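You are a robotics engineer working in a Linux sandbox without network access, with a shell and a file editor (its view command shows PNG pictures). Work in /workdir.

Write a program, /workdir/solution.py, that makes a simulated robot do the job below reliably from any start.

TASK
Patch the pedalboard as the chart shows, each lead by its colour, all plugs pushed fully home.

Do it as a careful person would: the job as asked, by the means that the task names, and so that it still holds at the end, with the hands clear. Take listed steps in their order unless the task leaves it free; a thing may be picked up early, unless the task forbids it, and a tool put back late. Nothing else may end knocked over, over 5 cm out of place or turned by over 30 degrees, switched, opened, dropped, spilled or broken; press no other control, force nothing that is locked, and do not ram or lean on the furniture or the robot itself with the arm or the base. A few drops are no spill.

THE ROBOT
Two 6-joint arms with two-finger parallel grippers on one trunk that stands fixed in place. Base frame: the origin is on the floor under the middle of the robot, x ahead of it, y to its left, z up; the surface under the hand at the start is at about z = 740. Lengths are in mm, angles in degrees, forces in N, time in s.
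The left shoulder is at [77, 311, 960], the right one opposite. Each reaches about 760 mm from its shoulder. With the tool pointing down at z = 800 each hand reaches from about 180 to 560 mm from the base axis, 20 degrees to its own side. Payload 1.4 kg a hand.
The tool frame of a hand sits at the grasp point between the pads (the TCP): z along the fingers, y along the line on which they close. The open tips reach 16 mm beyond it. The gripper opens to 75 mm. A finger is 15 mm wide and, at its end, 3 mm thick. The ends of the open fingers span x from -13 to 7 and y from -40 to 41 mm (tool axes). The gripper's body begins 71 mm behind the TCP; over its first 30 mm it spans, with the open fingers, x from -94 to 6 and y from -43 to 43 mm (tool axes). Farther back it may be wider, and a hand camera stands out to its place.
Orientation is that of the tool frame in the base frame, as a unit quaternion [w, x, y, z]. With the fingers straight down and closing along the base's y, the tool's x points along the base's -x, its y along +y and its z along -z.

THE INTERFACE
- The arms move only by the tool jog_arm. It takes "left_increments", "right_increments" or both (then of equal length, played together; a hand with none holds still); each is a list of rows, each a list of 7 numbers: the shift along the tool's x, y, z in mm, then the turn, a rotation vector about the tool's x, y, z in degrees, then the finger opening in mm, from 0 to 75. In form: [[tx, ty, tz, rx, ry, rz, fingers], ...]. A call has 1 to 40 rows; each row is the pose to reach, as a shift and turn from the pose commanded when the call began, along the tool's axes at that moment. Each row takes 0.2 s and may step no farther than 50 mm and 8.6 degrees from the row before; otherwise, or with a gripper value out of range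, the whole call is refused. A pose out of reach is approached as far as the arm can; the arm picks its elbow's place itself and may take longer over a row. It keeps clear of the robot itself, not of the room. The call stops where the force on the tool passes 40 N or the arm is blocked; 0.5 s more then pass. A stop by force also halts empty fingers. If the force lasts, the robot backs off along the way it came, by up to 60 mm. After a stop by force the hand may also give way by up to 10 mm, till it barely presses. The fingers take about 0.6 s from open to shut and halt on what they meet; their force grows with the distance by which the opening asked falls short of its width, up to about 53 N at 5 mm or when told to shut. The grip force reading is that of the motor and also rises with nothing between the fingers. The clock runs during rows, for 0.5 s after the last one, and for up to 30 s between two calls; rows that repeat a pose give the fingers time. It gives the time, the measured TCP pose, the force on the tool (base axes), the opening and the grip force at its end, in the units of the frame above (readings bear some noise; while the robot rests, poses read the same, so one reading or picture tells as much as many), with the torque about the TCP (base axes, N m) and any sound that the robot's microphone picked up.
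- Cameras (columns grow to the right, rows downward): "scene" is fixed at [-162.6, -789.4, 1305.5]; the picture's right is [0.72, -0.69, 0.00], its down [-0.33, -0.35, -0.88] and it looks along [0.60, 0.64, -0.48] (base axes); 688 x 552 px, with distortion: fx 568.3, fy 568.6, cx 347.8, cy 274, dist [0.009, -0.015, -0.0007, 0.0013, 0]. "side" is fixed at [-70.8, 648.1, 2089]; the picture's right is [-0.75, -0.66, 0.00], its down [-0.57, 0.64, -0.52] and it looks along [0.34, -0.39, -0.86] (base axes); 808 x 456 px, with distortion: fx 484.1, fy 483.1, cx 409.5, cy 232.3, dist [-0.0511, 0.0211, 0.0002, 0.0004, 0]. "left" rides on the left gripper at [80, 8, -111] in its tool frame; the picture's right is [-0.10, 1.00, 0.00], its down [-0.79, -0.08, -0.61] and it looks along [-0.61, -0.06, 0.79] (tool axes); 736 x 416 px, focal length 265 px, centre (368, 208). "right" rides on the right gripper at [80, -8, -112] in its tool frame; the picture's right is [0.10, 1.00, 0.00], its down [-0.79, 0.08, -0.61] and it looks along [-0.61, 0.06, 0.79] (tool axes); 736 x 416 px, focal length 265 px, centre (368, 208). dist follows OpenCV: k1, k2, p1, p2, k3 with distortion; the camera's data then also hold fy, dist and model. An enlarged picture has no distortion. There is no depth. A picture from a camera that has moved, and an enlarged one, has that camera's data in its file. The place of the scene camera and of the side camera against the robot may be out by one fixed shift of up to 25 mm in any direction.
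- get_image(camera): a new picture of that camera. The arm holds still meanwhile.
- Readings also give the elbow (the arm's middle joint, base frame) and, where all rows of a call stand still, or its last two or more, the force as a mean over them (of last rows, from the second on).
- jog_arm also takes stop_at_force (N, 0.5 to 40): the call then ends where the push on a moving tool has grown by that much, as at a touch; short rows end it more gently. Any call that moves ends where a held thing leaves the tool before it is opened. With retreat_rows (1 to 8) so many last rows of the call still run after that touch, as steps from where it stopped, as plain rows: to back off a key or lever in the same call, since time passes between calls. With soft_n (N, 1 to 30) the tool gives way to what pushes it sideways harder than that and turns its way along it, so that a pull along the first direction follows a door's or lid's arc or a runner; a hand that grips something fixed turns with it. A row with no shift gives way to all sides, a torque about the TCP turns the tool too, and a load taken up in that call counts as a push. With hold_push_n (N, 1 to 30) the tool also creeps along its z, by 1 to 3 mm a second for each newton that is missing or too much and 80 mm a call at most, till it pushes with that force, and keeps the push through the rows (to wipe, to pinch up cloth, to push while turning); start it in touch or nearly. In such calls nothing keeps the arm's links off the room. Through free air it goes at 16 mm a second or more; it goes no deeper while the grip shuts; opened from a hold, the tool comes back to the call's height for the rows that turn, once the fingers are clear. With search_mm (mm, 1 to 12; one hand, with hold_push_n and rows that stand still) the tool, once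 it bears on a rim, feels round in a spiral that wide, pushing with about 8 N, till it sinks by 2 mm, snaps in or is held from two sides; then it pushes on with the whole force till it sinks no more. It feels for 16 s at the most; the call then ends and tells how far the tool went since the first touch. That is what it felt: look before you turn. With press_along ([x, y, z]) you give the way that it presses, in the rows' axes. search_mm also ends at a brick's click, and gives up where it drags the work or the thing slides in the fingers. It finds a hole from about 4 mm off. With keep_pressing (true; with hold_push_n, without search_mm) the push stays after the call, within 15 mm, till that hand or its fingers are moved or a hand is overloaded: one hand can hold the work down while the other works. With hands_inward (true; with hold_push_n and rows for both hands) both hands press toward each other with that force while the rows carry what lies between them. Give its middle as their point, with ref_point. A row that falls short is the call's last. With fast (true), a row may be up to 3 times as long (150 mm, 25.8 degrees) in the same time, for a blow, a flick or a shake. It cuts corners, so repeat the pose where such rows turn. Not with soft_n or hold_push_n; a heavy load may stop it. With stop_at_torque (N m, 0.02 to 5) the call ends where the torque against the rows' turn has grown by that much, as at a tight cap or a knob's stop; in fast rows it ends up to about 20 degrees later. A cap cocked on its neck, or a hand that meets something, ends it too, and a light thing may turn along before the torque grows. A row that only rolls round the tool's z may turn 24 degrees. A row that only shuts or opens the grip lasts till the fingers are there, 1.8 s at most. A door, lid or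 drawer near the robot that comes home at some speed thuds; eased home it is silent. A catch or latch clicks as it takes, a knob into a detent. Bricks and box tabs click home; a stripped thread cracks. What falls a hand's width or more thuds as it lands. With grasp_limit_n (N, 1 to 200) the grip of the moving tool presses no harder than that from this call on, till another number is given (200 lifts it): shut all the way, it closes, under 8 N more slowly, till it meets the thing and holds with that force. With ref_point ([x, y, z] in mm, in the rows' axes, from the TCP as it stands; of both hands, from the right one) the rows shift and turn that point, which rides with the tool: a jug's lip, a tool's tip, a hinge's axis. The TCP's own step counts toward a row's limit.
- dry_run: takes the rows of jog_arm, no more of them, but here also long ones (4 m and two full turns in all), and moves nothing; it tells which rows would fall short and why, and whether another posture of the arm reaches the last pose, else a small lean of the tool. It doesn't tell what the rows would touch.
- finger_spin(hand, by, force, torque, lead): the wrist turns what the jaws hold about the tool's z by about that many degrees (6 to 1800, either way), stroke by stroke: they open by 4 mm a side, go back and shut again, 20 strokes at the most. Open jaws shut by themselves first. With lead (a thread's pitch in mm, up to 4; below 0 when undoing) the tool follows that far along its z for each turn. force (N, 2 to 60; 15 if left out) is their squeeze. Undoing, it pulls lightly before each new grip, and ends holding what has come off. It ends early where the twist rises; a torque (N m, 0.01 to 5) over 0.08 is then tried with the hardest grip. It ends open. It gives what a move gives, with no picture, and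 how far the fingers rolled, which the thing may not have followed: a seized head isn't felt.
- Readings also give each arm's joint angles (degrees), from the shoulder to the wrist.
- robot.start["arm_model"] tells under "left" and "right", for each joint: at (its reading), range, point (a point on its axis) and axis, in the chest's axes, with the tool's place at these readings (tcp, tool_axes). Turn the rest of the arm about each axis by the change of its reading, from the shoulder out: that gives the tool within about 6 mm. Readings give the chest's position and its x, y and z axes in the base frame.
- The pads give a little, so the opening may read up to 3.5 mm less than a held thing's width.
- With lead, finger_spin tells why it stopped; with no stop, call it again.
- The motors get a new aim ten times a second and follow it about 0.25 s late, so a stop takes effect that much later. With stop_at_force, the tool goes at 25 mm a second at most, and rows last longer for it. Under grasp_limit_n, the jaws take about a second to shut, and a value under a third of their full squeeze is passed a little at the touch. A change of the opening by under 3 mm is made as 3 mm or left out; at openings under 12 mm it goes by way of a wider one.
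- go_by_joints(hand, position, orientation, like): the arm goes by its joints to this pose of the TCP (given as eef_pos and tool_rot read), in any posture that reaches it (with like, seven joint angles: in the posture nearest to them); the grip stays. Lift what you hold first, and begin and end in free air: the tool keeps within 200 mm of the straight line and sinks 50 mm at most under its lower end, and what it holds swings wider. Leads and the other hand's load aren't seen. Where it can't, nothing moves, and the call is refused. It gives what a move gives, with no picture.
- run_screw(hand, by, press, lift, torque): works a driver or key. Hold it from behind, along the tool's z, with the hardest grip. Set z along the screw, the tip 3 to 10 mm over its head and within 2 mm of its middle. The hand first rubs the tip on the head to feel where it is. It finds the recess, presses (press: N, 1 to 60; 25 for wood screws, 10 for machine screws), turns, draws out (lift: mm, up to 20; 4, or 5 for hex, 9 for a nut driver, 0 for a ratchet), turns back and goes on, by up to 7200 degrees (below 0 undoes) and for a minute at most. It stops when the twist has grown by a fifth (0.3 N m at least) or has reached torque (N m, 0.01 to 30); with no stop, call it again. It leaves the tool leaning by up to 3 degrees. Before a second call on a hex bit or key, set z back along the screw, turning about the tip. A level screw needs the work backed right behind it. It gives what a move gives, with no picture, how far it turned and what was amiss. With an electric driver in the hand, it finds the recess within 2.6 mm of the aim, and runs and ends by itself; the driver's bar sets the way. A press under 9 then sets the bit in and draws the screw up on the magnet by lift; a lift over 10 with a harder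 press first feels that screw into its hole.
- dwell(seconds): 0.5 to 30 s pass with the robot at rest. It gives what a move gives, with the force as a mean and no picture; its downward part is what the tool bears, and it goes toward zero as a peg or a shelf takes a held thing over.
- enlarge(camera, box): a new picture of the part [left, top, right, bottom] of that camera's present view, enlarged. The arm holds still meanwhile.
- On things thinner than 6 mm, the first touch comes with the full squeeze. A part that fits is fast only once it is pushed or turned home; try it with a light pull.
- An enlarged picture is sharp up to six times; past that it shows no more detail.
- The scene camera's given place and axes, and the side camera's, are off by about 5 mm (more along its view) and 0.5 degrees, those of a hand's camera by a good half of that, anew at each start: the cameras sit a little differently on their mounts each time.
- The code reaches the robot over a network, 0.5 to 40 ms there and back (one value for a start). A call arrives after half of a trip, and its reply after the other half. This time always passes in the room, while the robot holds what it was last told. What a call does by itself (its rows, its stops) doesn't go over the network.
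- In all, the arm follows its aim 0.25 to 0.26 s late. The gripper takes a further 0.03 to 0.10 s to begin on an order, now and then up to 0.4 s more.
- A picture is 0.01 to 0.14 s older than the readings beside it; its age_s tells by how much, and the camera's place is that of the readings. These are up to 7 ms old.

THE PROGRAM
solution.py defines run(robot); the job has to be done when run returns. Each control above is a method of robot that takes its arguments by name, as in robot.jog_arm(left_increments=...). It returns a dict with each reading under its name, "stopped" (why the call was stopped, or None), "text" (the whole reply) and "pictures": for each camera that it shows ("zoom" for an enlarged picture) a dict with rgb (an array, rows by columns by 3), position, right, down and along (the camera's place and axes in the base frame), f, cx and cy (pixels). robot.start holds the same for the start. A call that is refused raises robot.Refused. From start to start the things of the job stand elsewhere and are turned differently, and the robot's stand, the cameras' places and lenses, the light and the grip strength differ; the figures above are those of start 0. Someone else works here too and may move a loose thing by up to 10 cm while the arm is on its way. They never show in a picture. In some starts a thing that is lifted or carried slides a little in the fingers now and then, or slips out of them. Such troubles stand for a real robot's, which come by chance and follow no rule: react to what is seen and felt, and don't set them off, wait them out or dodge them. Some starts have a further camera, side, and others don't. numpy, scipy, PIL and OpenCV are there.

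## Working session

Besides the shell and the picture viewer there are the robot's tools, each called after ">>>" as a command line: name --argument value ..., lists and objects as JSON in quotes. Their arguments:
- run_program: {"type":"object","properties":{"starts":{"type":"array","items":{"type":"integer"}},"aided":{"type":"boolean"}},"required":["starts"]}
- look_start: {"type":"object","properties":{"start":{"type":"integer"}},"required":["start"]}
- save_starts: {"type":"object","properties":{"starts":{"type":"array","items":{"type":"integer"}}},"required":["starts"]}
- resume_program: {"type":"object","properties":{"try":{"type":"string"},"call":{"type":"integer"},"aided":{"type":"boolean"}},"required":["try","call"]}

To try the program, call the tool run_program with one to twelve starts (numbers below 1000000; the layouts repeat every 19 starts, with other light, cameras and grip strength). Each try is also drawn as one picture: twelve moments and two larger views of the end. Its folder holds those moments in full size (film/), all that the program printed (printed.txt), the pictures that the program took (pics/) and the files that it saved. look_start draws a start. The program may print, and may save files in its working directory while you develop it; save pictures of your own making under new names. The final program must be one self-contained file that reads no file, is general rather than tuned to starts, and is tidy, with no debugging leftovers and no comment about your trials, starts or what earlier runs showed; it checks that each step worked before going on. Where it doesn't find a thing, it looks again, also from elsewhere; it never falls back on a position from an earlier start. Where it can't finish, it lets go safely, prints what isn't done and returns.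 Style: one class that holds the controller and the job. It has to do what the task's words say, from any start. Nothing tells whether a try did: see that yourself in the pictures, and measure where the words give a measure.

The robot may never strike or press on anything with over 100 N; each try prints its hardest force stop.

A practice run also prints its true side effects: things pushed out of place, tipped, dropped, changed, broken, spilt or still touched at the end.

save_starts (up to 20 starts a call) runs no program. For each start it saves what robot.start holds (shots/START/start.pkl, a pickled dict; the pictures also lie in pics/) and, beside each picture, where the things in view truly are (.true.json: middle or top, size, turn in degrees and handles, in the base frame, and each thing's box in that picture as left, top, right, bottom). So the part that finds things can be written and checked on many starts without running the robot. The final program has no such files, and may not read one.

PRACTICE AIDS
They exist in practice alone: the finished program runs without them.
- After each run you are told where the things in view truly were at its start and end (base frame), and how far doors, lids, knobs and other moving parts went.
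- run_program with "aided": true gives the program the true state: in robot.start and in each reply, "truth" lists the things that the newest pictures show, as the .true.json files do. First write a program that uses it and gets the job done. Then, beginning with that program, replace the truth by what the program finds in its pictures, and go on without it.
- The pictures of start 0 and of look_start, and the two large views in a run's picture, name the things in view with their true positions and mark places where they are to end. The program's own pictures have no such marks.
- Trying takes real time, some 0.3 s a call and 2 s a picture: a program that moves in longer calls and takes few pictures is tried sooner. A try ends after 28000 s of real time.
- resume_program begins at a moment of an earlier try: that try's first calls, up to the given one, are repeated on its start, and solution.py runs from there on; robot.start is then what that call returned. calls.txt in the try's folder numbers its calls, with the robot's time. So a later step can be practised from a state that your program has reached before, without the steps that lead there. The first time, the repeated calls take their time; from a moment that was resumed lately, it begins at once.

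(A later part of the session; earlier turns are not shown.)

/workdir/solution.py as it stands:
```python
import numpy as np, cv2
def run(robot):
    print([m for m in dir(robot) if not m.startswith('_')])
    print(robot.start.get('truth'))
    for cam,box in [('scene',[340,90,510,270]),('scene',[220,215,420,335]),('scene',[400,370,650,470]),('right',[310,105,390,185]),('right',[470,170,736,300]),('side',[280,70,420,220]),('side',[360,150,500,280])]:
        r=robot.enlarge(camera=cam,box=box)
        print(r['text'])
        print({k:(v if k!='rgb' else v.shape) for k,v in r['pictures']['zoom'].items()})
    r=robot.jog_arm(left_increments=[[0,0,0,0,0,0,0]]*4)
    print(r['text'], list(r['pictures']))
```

View /workdir/tmp/a.jpg

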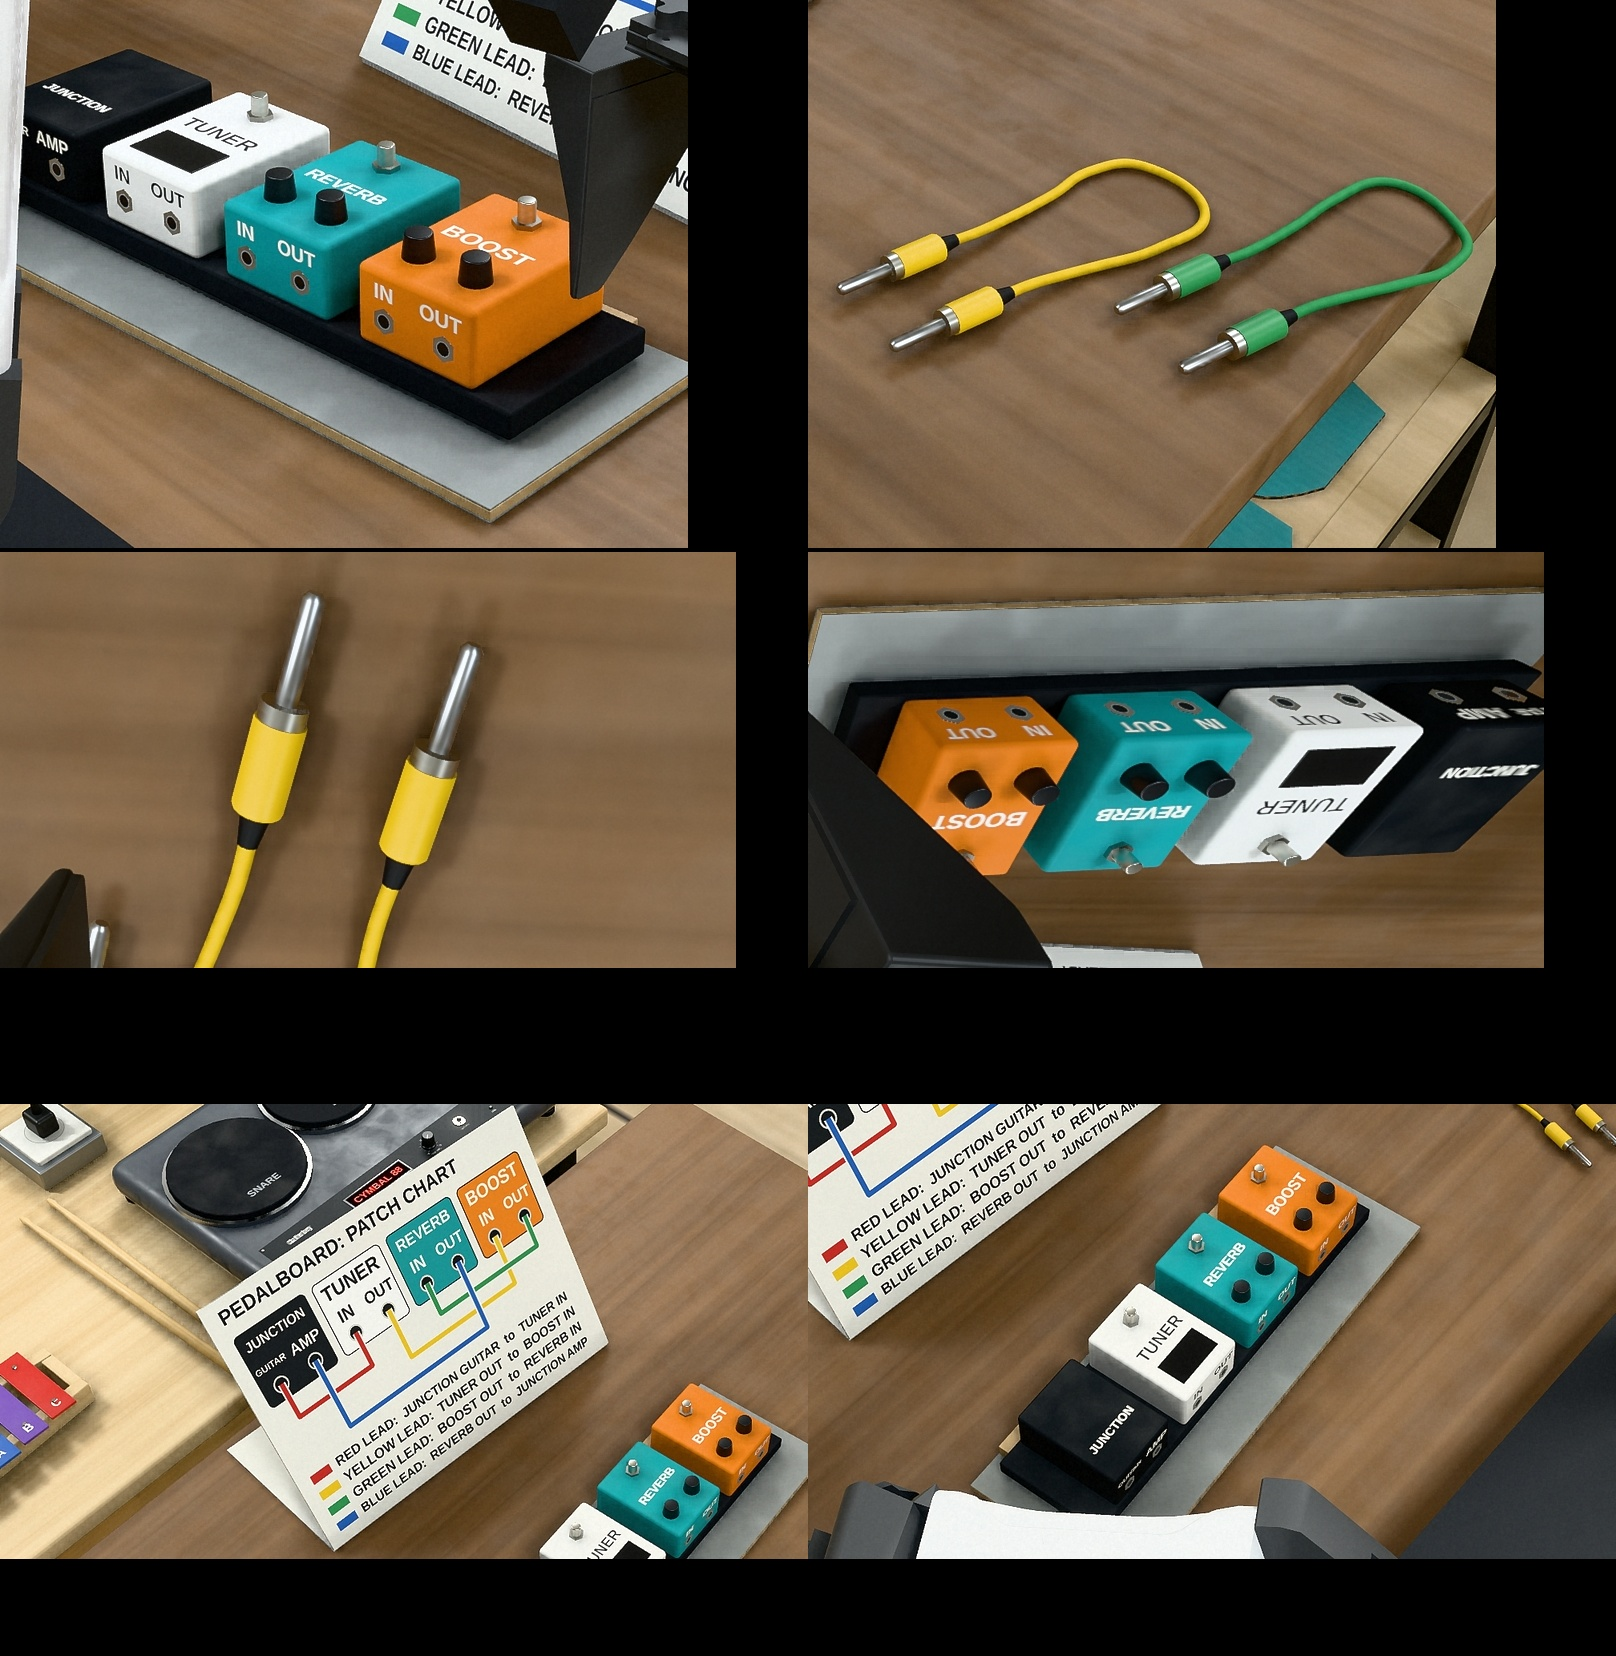

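```bash
cd /workdir; mkdir -p dev; cat > dev/base.py <<'E'
import numpy as np, cv2, pickle, os
from scipy.spatial.transform import Rotation as Rot
def qR(q): return Rot.from_quat([q[1],q[2],q[3],q[0]]).as_matrix()
def rv(R): return Rot.from_matrix(R).as_rotvec()
def Rv(v): return Rot.from_rotvec(v).as_matrix()
def Rz(a): return Rv([0,0,np.radians(a)])
def Ry(a): return Rv([0,np.radians(a),0])
def Rx(a): return Rv([np.radians(a),0,0])
DOWN=np.diag([-1.,1,-1])
def toolR(yaw,pitch=0,roll=0): return Rz(yaw)@Rx(roll)@Ry(-pitch)@DOWN
class Dev:
    def __init__(s,robot):
        s.r=robot; s.last=dict(robot.start); s.n=0; s.log=[]
        s.grip={h:s.last.get(h+'_gripper_width',75) for h in ('left','right')}
    def upd(s,r):
        s.last.update({k:v for k,v in r.items()}); return r
    def pose(s,h): return np.array(s.last[h+'_eef_pos']),qR(s.last[h+'_tool_rot'])
    def jog(s,h,rows,**k):
        r=s.upd(s.r.jog_arm(**{h+'_increments':[[float(x) for x in row] for row in rows]},**k)); s.n+=1
        if r['stopped']: print('STOP',r['stopped'])
        return r
    def move(s,h,p=None,R=None,g=None,step=30,astep=7,hold=0,**k):
        p0,R0=s.pose(h)
        p=p0 if p is None else np.array(p,float); R=R0 if R is None else R
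        if g is not None: s.grip[h]=g
        d=R0.T@(p-p0); w=np.degrees(rv(R0.T@R))
        n=int(max(1,np.ceil(np.linalg.norm(d)/step),np.ceil(np.linalg.norm(w)/astep)))
        rows=[list(d*(i+1)/n)+list(w*(i+1)/n)+[s.grip[h]] for i in range(n)]
        rows+= [rows[-1]]*hold
        r=s.jog(h,rows,**k)
        p1,R1=s.pose(h)
        print(h,'t',r['t'],'err',np.round(p1-p,1),np.round(np.degrees(rv(R1@R.T)),1),'F',r[h+'_contact_force'],'w',r[h+'_gripper_width'],'q',r[h+'_joint angles'])
        return r
    def pic(s,cam,box=None,tag=''):
        r=s.r.get_image(camera=cam) if box is None else s.r.enlarge(camera=cam,box=[int(b) for b in box]); s.n+=1
        p=r['pictures'][cam if box is None else 'zoom']
        s.log.append(dict(n=s.n,cam=cam,box=box,tag=tag,pic=p,state={k:v for k,v in s.last.items() if k not in('pictures','text','arm_model')},truth=r.get('truth')))
        return p
    def save(s): pickle.dump(s.log,open('log.pkl','wb'))
E
cat > tmp/exp.py <<'E'
def run(robot):
    print(os.getcwd(), os.path.exists('/workdir/dev/base.py'))
    d=Dev(robot)
    print(robot.get_image(camera='left')['text'])
    d.move('left',[330,60,900],toolR(0,0))
    d.pic('left',tag='board')
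    d.move('left',[330,60,830],toolR(0,20))
    d.pic('left',tag='board'); d.pic('left',[184,60,552,268],tag='board')
    d.pic('scene'); d.pic('side')
    for dz in [1,1,1,-1,-1,-1,-1,2,2,-4]:
        p,R=d.pose('left'); d.move('left',p+[0,0,dz],R)
    for dz in [1,1,1,-1,-1,-1,-1,2,2,-4]:
        p,R=d.pose('left'); d.move('left',p+[0,dz,0],R)
    d.move('left',[350,100,950],toolR(0,0),g=14)
    d.pic('left')
    d.move('right',[350,-100,1000],toolR(90,40))
    d.pic('right')
    d.pic('right',[184,20,552,228])
    d.save()
E
cat dev/base.py tmp/exp.py > solution.py
```

```text
(no output)
```

>>> run_program --starts '[1]' --aided true

```text
start 1: the program crashed; ended at 0 s after 2 calls; force stops 0; side effects: none; picture: runs/003_start1/film.png
truly, at the start (base frame, mm): red pedal lead middle [572.0, 430.0, 745.0]; red patch plug middle [464.0, 465.0, 747.0], turned -98.0 degrees; red patch plug middle [463.0, 422.0, 747.0], turned -98.0 degrees; yellow pedal lead middle [592.0, -513.0, 744.0]; yellow patch plug middle [481.0, -527.0, 747.0], turned -72.0 degrees; yellow patch plug middle [494.0, -568.0, 747.0], turned -72.0 degrees; green pedal lead middle [468.0, -517.0, 743.0]; green patch plug middle [361.0, -545.0, 747.0], turned -65.0 degrees; green patch plug middle [379.0, -583.0, 747.0], turned -65.0 degrees; blue pedal lead middle [566.0, 368.0, 746.0]; blue patch plug middle [459.0, 355.0, 747.0], turned -71.0 degrees; blue patch plug middle [467.0, 312.0, 747.0], turned -69.0 degrees; pedalboard middle [525.0, -55.0, 789.0], turned -88.0 degrees; patching work board middle [510.0, -55.0, 751.0], turned -88.0 degrees
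truly, at the end (base frame, mm): red pedal lead middle [572.0, 430.0, 745.0]; red patch plug middle [464.0, 465.0, 747.0], turned -98.0 degrees; red patch plug middle [463.0, 422.0, 747.0], turned -98.0 degrees; yellow pedal lead middle [592.0, -513.0, 744.0]; yellow patch plug middle [481.0, -527.0, 747.0], turned -72.0 degrees; yellow patch plug middle [494.0, -568.0, 747.0], turned -72.0 degrees; green pedal lead middle [468.0, -517.0, 743.0]; green patch plug middle [361.0, -545.0, 747.0], turned -65.0 degrees; green patch plug middle [379.0, -583.0, 747.0], turned -65.0 degrees; blue pedal lead middle [566.0, 368.0, 746.0]; blue patch plug middle [459.0, 355.0, 747.0], turned -71.0 degrees; blue patch plug middle [467.0, 312.0, 747.0], turned -69.0 degrees; pedalboard middle [525.0, -55.0, 789.0], turned -88.0 degrees; patching work board middle [510.0, -55.0, 751.0], turned -88.0 degrees
/workdir/runs/003_start1 True
taken
Traceback (most recent call last):
  File "solution.py", line 44, in run
    d.move('left',[330,60,900],toolR(0,0))
    ~~~~~~^^^^^^^^^^^^^^^^^^^^^^^^^^^^^^^^
  File "solution.py", line 30, in move
    r=s.jog(h,rows,**k)
  File "solution.py", line 19, in jog
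    r=s.upd(s.r.jog_arm(**{h+'_increments':[[float(x) for x in row] for row in rows]},**k)); s.n+=1
            ~~~~~~~~~~~^^^^^^^^^^^^^^^^^^^^^^^^^^^^^^^^^^^^^^^^^^^^^^^^^^^^^^^^^^^^^^^^^^^
Refused: 75.1 is not a number from 0 to 75
```

```bash
cd /workdir; sed -i "s/s.grip={h:s.last.get(h+'_gripper_width',75) for/s.grip={h:min(75,max(0,s.last.get(h+'_gripper_width',75))) for/" dev/base.py; cat dev/base.py tmp/exp.py > solution.py
```

```text
(no output)
```

>>> run_program --starts '[1]' --aided true

```text
start 1: the program ran to its end; ended at 24 s after 33 calls; force stops 0; side effects: none; picture: runs/004_start1/film.png
truly, at the start (base frame, mm): red pedal lead middle [572.0, 430.0, 745.0]; red patch plug middle [464.0, 465.0, 747.0], turned -98.0 degrees; red patch plug middle [463.0, 422.0, 747.0], turned -98.0 degrees; yellow pedal lead middle [592.0, -513.0, 744.0]; yellow patch plug middle [481.0, -527.0, 747.0], turned -72.0 degrees; yellow patch plug middle [494.0, -568.0, 747.0], turned -72.0 degrees; green pedal lead middle [468.0, -517.0, 743.0]; green patch plug middle [361.0, -545.0, 747.0], turned -65.0 degrees; green patch plug middle [379.0, -583.0, 747.0], turned -65.0 degrees; blue pedal lead middle [566.0, 368.0, 746.0]; blue patch plug middle [459.0, 355.0, 747.0], turned -71.0 degrees; blue patch plug middle [467.0, 312.0, 747.0], turned -69.0 degrees; pedalboard middle [525.0, -55.0, 789.0], turned -88.0 degrees; patching work board middle [510.0, -55.0, 751.0], turned -88.0 degrees
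truly, at the end (base frame, mm): red pedal lead middle [572.0, 430.0, 745.0]; red patch plug middle [464.0, 465.0, 747.0], turned -98.0 degrees; red patch plug middle [463.0, 422.0, 747.0], turned -98.0 degrees; yellow pedal lead middle [592.0, -513.0, 744.0]; yellow patch plug middle [481.0, -527.0, 747.0], turned -72.0 degrees; yellow patch plug middle [494.0, -568.0, 747.0], turned -72.0 degrees; green pedal lead middle [468.0, -517.0, 743.0]; green patch plug middle [361.0, -545.0, 747.0], turned -65.0 degrees; green patch plug middle [379.0, -583.0, 747.0], turned -65.0 degrees; blue pedal lead middle [566.0, 368.0, 746.0]; blue patch plug middle [459.0, 355.0, 747.0], turned -71.0 degrees; blue patch plug middle [467.0, 312.0, 747.0], turned -69.0 degrees; pedalboard middle [525.0, -55.0, 789.0], turned -88.0 degrees; patching work board middle [510.0, -55.0, 751.0], turned -88.0 degrees
4.0, 42.6]
left t 5.9 err [ 0.  -0.2 -0.9] [-0.1 -0.   0.1] F [4.8, -3.9, -1.6] w 75.1 q [43.4, 24.4, 0.0, 111.4, 31.2, 104.0, 42.6]
left t 6.6 err [ 0.5 -0.2  0.7] [-0.1 -0.2 -0. ] F [6.3, -4.1, -0.2] w 75.1 q [43.4, 24.1, 0.0, 111.4, 31.2, 104.0, 42.6]
left t 7.3 err [0.  0.  1.1] [ 0.   0.  -0.1] F [5.6, -3.1, -1.1] w 75.1 q [43.4, 24.1, 0.0, 111.4, 31.2, 104.0, 42.6]
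left t 8.0 err [0. 0. 1.] [0. 0. 0.] F [3.9, -3.7, -0.7] w 75.1 q [43.4, 24.1, 0.0, 111.4, 31.2, 104.0, 42.6]
left t 8.8 err [ 0.1 -0.2  1. ] [ 0.  -0.1 -0. ] F [4.7, -3.2, -0.7] w 75.1 q [43.4, 24.1, 0.0, 111.4, 31.1, 104.0, 42.6]
left t 9.5 err [ 0.4 -0.5  1. ] [-0.1 -0.1  0.1] F [4.8, -2.8, 0.1] w 75.1 q [43.4, 24.1, 0.0, 111.4, 31.0, 104.0, 42.6]
left t 10.2 err [ 0.  -0.1 -2. ] [0. 0. 0.] F [4.5, -3.2, 0.0] w 75.1 q [43.4, 24.1, 0.0, 111.4, 31.0, 104.0, 42.6]
left t 10.9 err [ 0.   0.1 -1.9] [0. 0. 0.] F [4.6, -3.4, -1.5] w 75.1 q [43.4, 24.0, 0.0, 111.4, 31.0, 104.0, 42.6]
left t 11.6 err [-0.1  0.   3.9] [0. 0. 0.] F [4.5, -3.4, -0.2] w 75.1 q [43.4, 24.1, 0.0, 111.4, 30.9, 104.0, 42.6]
left t 12.3 err [ 0.  -0.7 -0.3] [0. 0. 0.] F [4.3, -3.6, 0.6] w 75.1 q [43.4, 24.1, 0.0, 111.5, 30.9, 104.0, 42.6]
left t 13.1 err [-1.2  0.4 -1.4] [0.2 0.2 0. ] F [3.6, -3.1, -1.3] w 75.1 q [43.4, 24.0, 0.0, 111.9, 30.7, 104.0, 42.6]
left t 13.8 err [-0.2  0.  -0.8] [0. 0. 0.] F [4.5, -3.3, -1.0] w 75.1 q [43.3, 24.0, 0.0, 112.1, 30.5, 104.0, 42.6]
left t 14.5 err [-0.1  0.8  0. ] [0. 0. 0.] F [4.0, -3.5, -0.5] w 75.1 q [43.3, 24.0, 0.0, 112.1, 30.5, 104.0, 42.6]
left t 15.2 err [-0.3  0.5 -0.1] [-0.1 -0.  -0. ] F [3.9, -3.1, -1.1] w 75.1 q [43.4, 24.0, 0.0, 112.1, 30.5, 104.0, 42.6]
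left t 15.9 err [-0.1  0.8  0. ] [0. 0. 0.] F [1.8, -2.3, -0.5] w 75.1 q [43.4, 24.0, 0.0, 112.1, 30.5, 104.0, 42.7]
left t 16.7 err [-0.1  0.8  0. ] [0. 0. 0.] F [0.4, 0.3, -1.4] w 75.1 q [43.5, 24.0, 0.0, 112.1, 30.5, 104.0, 42.7]
left t 17.4 err [ 0.1 -1.8  0. ] [0. 0. 0.] F [2.1, -1.8, -0.9] w 75.1 q [43.4, 24.0, 0.0, 112.1, 30.5, 104.0, 42.6]
left t 18.1 err [ 0.1 -1.8  0.1] [0. 0. 0.] F [3.0, -3.9, -1.4] w 75.1 q [43.4, 24.0, 0.0, 112.2, 30.5, 104.0, 42.6]
left t 18.8 err [-0.3  3.7 -0.1] [0.1 0.  0. ] F [1.8, -0.7, -1.6] w 75.1 q [43.5, 24.0, 0.0, 112.1, 30.5, 104.0, 42.7]
left t 20.4 err [ 9.1 -6.5  6.7] [-1.9 -5.5  1.1] F [-6.6, 3.7, -1.7] w 13.9 q [31.5, 23.1, 0.0, 81.3, 69.9, 91.3, 32.5]
right t 23.7 err [-3.2 -6.7  1.8] [-1.5  0.9 -2.5] F [-2.4, -0.6, 0.4] w 75.1 q [23.5, 3.5, 0.0, 98.9, 59.1, 55.7, -57.9]
```

```bash
cd /workdir; cat runs/004_start1/printed.txt; ls runs/004_start1/pics
```

```text
/workdir/runs/004_start1 True
taken
left t 3.2 err [-4.8  5.2  2.4] [-0.2  0.5 -1.1] F [-5.1, 4.7, -1.5] w 75.1 q [37.1, 27.7, 0.0, 87.8, 64.8, 89.5, 36.0]
left t 4.3 err [-9.   3.6 -7.6] [2.5 4.5 0.1] F [3.8, -3.0, -0.4] w 75.1 q [43.3, 24.4, 0.0, 111.3, 34.6, 102.3, 41.9]
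left t 5.2 err [13.  -6.8 -0.3] [-1.3 -3.5  0.9] F [4.5, -3.6, -1.6] w 75.1 q [43.4, 24.4, 0.0, 111.3, 31.2, 104.0, 42.6]
left t 5.9 err [ 0.  -0.2 -0.9] [-0.1 -0.   0.1] F [4.8, -3.9, -1.6] w 75.1 q [43.4, 24.4, 0.0, 111.4, 31.2, 104.0, 42.6]
left t 6.6 err [ 0.5 -0.2  0.7] [-0.1 -0.2 -0. ] F [6.3, -4.1, -0.2] w 75.1 q [43.4, 24.1, 0.0, 111.4, 31.2, 104.0, 42.6]
left t 7.3 err [0.  0.  1.1] [ 0.   0.  -0.1] F [5.6, -3.1, -1.1] w 75.1 q [43.4, 24.1, 0.0, 111.4, 31.2, 104.0, 42.6]
left t 8.0 err [0. 0. 1.] [0. 0. 0.] F [3.9, -3.7, -0.7] w 75.1 q [43.4, 24.1, 0.0, 111.4, 31.2, 104.0, 42.6]
left t 8.8 err [ 0.1 -0.2  1. ] [ 0.  -0.1 -0. ] F [4.7, -3.2, -0.7] w 75.1 q [43.4, 24.1, 0.0, 111.4, 31.1, 104.0, 42.6]
left t 9.5 err [ 0.4 -0.5  1. ] [-0.1 -0.1  0.1] F [4.8, -2.8, 0.1] w 75.1 q [43.4, 24.1, 0.0, 111.4, 31.0, 104.0, 42.6]
left t 10.2 err [ 0.  -0.1 -2. ] [0. 0. 0.] F [4.5, -3.2, 0.0] w 75.1 q [43.4, 24.1, 0.0, 111.4, 31.0, 104.0, 42.6]
left t 10.9 err [ 0.   0.1 -1.9] [0. 0. 0.] F [4.6, -3.4, -1.5] w 75.1 q [43.4, 24.0, 0.0, 111.4, 31.0, 104.0, 42.6]
left t 11.6 err [-0.1  0.   3.9] [0. 0. 0.] F [4.5, -3.4, -0.2] w 75.1 q [43.4, 24.1, 0.0, 111.4, 30.9, 104.0, 42.6]
left t 12.3 err [ 0.  -0.7 -0.3] [0. 0. 0.] F [4.3, -3.6, 0.6] w 75.1 q [43.4, 24.1, 0.0, 111.5, 30.9, 104.0, 42.6]
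left t 13.1 err [-1.2  0.4 -1.4] [0.2 0.2 0. ] F [3.6, -3.1, -1.3] w 75.1 q [43.4, 24.0, 0.0, 111.9, 30.7, 104.0, 42.6]
left t 13.8 err [-0.2  0.  -0.8] [0. 0. 0.] F [4.5, -3.3, -1.0] w 75.1 q [43.3, 24.0, 0.0, 112.1, 30.5, 104.0, 42.6]
left t 14.5 err [-0.1  0.8  0. ] [0. 0. 0.] F [4.0, -3.5, -0.5] w 75.1 q [43.3, 24.0, 0.0, 112.1, 30.5, 104.0, 42.6]
left t 15.2 err [-0.3  0.5 -0.1] [-0.1 -0.  -0. ] F [3.9, -3.1, -1.1] w 75.1 q [43.4, 24.0, 0.0, 112.1, 30.5, 104.0, 42.6]
left t 15.9 err [-0.1  0.8  0. ] [0. 0. 0.] F [1.8, -2.3, -0.5] w 75.1 q [43.4, 24.0, 0.0, 112.1, 30.5, 104.0, 42.7]
left t 16.7 err [-0.1  0.8  0. ] [0. 0. 0.] F [0.4, 0.3, -1.4] w 75.1 q [43.5, 24.0, 0.0, 112.1, 30.5, 104.0, 42.7]
left t 17.4 err [ 0.1 -1.8  0. ] [0. 0. 0.] F [2.1, -1.8, -0.9] w 75.1 q [43.4, 24.0, 0.0, 112.1, 30.5, 104.0, 42.6]
left t 18.1 err [ 0.1 -1.8  0.1] [0. 0. 0.] F [3.0, -3.9, -1.4] w 75.1 q [43.4, 24.0, 0.0, 112.2, 30.5, 104.0, 42.6]
left t 18.8 err [-0.3  3.7 -0.1] [0.1 0.  0. ] F [1.8, -0.7, -1.6] w 75.1 q [43.5, 24.0, 0.0, 112.1, 30.5, 104.0, 42.7]
left t 20.4 err [ 9.1 -6.5  6.7] [-1.9 -5.5  1.1] F [-6.6, 3.7, -1.7] w 13.9 q [31.5, 23.1, 0.0, 81.3, 69.9, 91.3, 32.5]
right t 23.7 err [-3.2 -6.7  1.8] [-1.5  0.9 -2.5] F [-2.4, -0.6, 0.4] w 75.1 q [23.5, 3.5, 0.0, 98.9, 59.1, 55.7, -57.9]
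000_left.json
000_left.png
000_right.json
000_right.png
000_scene.json
000_scene.png
000_side.json
000_side.png
001_left.json
001_left.png
003_left.json
003_left.png
005_left.json
005_left.png
006_zoom.json
006_zoom.png
007_scene.json
007_scene.png
008_side.json
008_side.png
033_left.json
033_left.png
035_right.json
035_right.png
036_zoom.json
036_zoom.png
```

```bash
cd /workdir; cat > dev/mont.py <<'E'
import sys,cv2,numpy as np,os
# usage: mont.py out cols width files...
out,cols,w=sys.argv[1],int(sys.argv[2]),int(sys.argv[3])
ims=[]
for f in sys.argv[4:]:
    im=cv2.imread(f); im=cv2.resize(im,(w,int(w*im.shape[0]/im.shape[1])),interpolation=cv2.INTER_AREA)
    cv2.putText(im,os.path.basename(f)[:-4],(4,16),0,0.5,(0,255,255),1); ims.append(im)
rows=[]
for i in range(0,len(ims),cols):
    l=ims[i:i+cols]; h=max(a.shape[0] for a in l); c=np.zeros((h,w*cols,3),np.uint8)
    for j,a in enumerate(l): c[:a.shape[0],j*w:(j+1)*w]=a
    rows.append(c)
cv2.imwrite(out,np.vstack(rows),[1,90])
E
cd runs/004_start1/pics; python3 ../../../dev/mont.py /workdir/tmp/a.jpg 2 736 003_left.png 005_left.png 006_zoom.png 033_left.png 035_right.png 036_zoom.png
```

```text
(no output)
```

View /workdir/tmp/a.jpg

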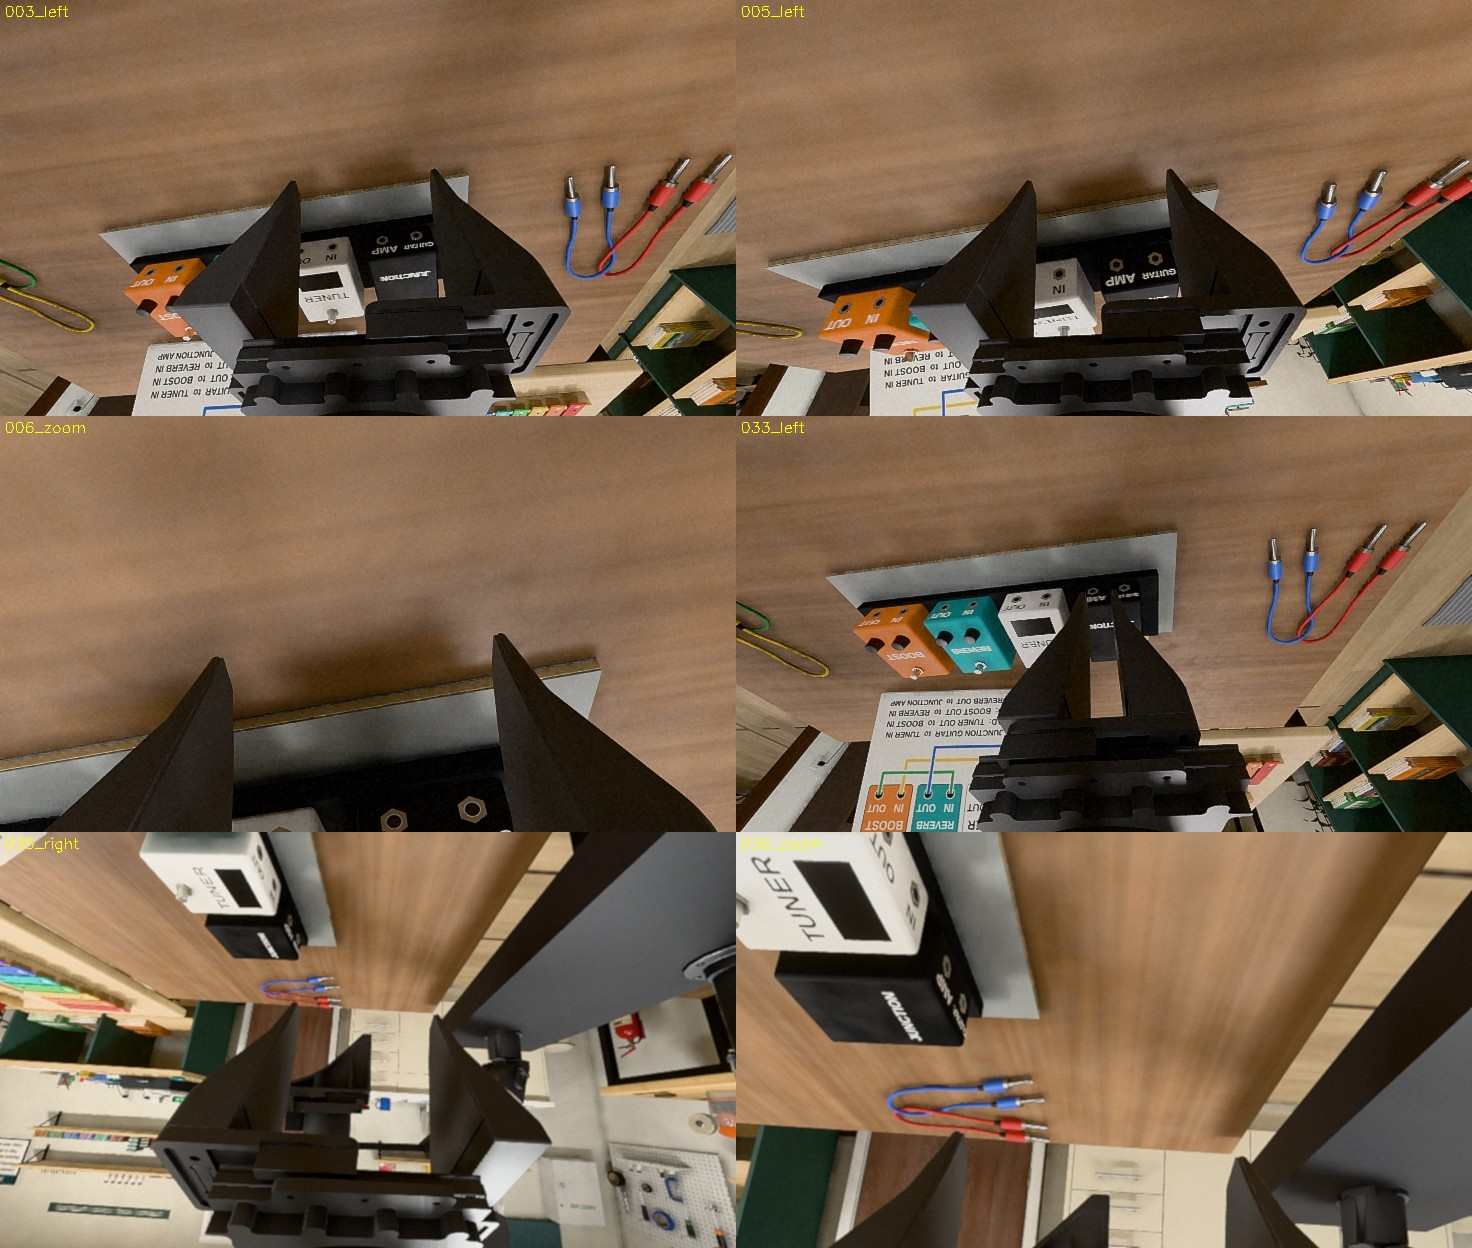

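```bash
cd /workdir; cat >> dev/base.py <<'E'
IDX=[0,1,3,4,5,6]
class Kin:
    def __init__(s,start,h):
        m=start['arm_model'][h]; C=np.array(start['chest axes']).T; c=np.array(start['chest position'])
        s.at=np.array(m['at'])[IDX]; s.rng=np.array(m['range'])[IDX]
        s.pt=np.array(m['point'])[IDX]@C.T+c; s.ax=np.array(m['axis'])[IDX]@C.T; s.ax/=np.linalg.norm(s.ax,axis=1)[:,None]
        s.p0=C@np.array(m['tcp'])+c; s.R0=Rot.from_matrix(C@np.array(m['tool_axes']).T).as_matrix()
    def fk(s,q,jac=False):
        R=np.eye(3); t=np.zeros(3); A=[];P=[]
        for a,p,d in zip(s.ax,s.pt,np.radians(q-s.at)):
            A.append(R@a);P.append(R@p+t)
            Q=cv2.Rodrigues(a*d)[0]; t=t+R@(p-Q@p); R=R@Q
        p=R@s.p0+t; R=R@s.R0
        if not jac: return p,R
        A=np.array(A); return p,R,np.vstack([np.cross(A,p-np.array(P)).T*np.pi/180,A.T])
    def ik(s,p,R,q):
        q=np.array(q,float)
        for _ in range(60):
            p1,R1,J=s.fk(q,True); e=np.r_[p-p1,np.degrees(rv(R@R1.T))]
            if np.abs(e).max()<1e-3: return q
            W=np.array([1,1,1,3,3,3.]); Jw=J*W[:,None]
            dq=np.linalg.solve(Jw.T@Jw+0.01*np.eye(6),Jw.T@(e*W)); q=np.clip(q+dq*min(1,20/np.abs(dq).max()),s.rng[:,0],s.rng[:,1])
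        return None
class Dev2(Dev):
    def __init__(s,robot):
        super().__init__(robot); s.kin={h:Kin(robot.start,h) for h in('left','right')}
        s.cmd={h:s.pose(h) for h in('left','right')}; s.mlog=[]
    def q(s,h): return np.array(s.last[h+'_joint angles'])[IDX]
    def rec(s,h,tag=''):
        qc=s.kin[h].ik(*s.cmd[h],s.q(h)); qm=s.kin[h].ik(*s.pose(h),s.q(h))
        s.mlog.append(dict(h=h,tag=tag,cmd=s.cmd[h],qc=qc,qm=qm,state={k:v for k,v in s.last.items() if k not in('pictures','text','arm_model')}))
        if qc is not None and qm is not None: print(tag,h,'t',s.last['t'],'q',np.round(qm,2),'qc-q',np.round(qc-qm,2),'F',s.last[h+'_contact_force'],s.last[h+'_gripper_width'])
        else: print(tag,h,'noik',s.q(h))
    def go(s,h,p=None,R=None,g=None,step=30,astep=7,hold=0,tag='',**k):
        p0,R0=s.cmd[h]
        p=p0 if p is None else np.array(p,float); R=R0 if R is None else R
        if g is not None: s.grip[h]=g
        d=R0.T@(p-p0); w=np.degrees(rv(R0.T@R))
        n=int(max(1,np.ceil(np.linalg.norm(d)/step),np.ceil(np.linalg.norm(w)/astep)))
        rows=[list(d*(i+1)/n)+list(w*(i+1)/n)+[s.grip[h]] for i in range(n)]
        rows+= [rows[-1]]*hold
        r=s.jog(h,rows,**k); s.cmd[h]=(p,R)
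        if r['stopped']: s.cmd[h]=s.pose(h); print(r['text'])
        s.rec(h,tag); return r
    def goq(s,h,dq,**k):
        qc=s.kin[h].ik(*s.cmd[h],s.q(h)); return s.go(h,*s.kin[h].fk(qc+dq),**k)
    def save(s): pickle.dump(dict(pics=s.log,moves=s.mlog,start={k:v for k,v in s.r.start.items() if k!='pictures'}),open('log.pkl','wb'))
def proj(p,X):
    X=np.atleast_2d(X)-p['position']; z=X@p['along']
    return np.c_[p['cx']+p['f']*(X@p['right'])/z,p['cy']+p['f']*(X@p['down'])/z]
def boxat(p,X,w):
    u,v=proj(p,X)[0]; H,W=p['rgb'].shape[:2]; h=w*H/W
    u=np.clip(u,w/2,W-w/2); v=np.clip(v,h/2,H-h/2)
    return [u-w/2,v-h/2,u+w/2,v+h/2]
E
cat > solution.py <<'E'
import sys; sys.path.insert(0,'/workdir/dev')
from base import *
def run(robot):
    d=Dev2(robot); S=robot.start['pictures']
    b=[t for t in robot.start['truth'] if t['name']=='pedalboard'][0]; c=np.array(b['centre'])
    d.go('left',[300,450,1000],toolR(0,0)); d.go('right',[300,-450,1000],toolR(0,0))
    for cam in('scene','side'):
        for dy in(-110,110): d.pic(cam,boxat(S[cam],c+[0,dy,0],150),tag='static')
    rng=np.random.default_rng(int(c[0]))
    for h,sg in(('left',1),('right',-1)):
        for i in range(10):
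            p=np.array([c[0]-rng.uniform(0,130),c[1]+sg*rng.uniform(-120,260),rng.uniform(880,950)])
            d.go(h,p,toolR(rng.uniform(-35,35)-sg*15,rng.uniform(0,40),rng.uniform(-10,10)),g=0,hold=1)
            d.pic(h,tag='board')
        d.go(h,[350,sg*80,880],toolR(0,20),hold=1)
        for j in range(6):
            st=[.4,.4,.5,1,1,1][j]
            e=np.eye(6)[j]
            d.goq(h,e*st*6,tag=f'j{j}'); d.pic(h,tag='board')
            for k in range(4): d.goq(h,-e*st*3,tag=f'j{j}')
            d.pic(h,tag='board')
            d.goq(h,e*st*6,tag=f'j{j}')
        d.go(h,[300,sg*450,1000],toolR(0,0),g=75)
    d.save()
E
```

```text
(no output)
```

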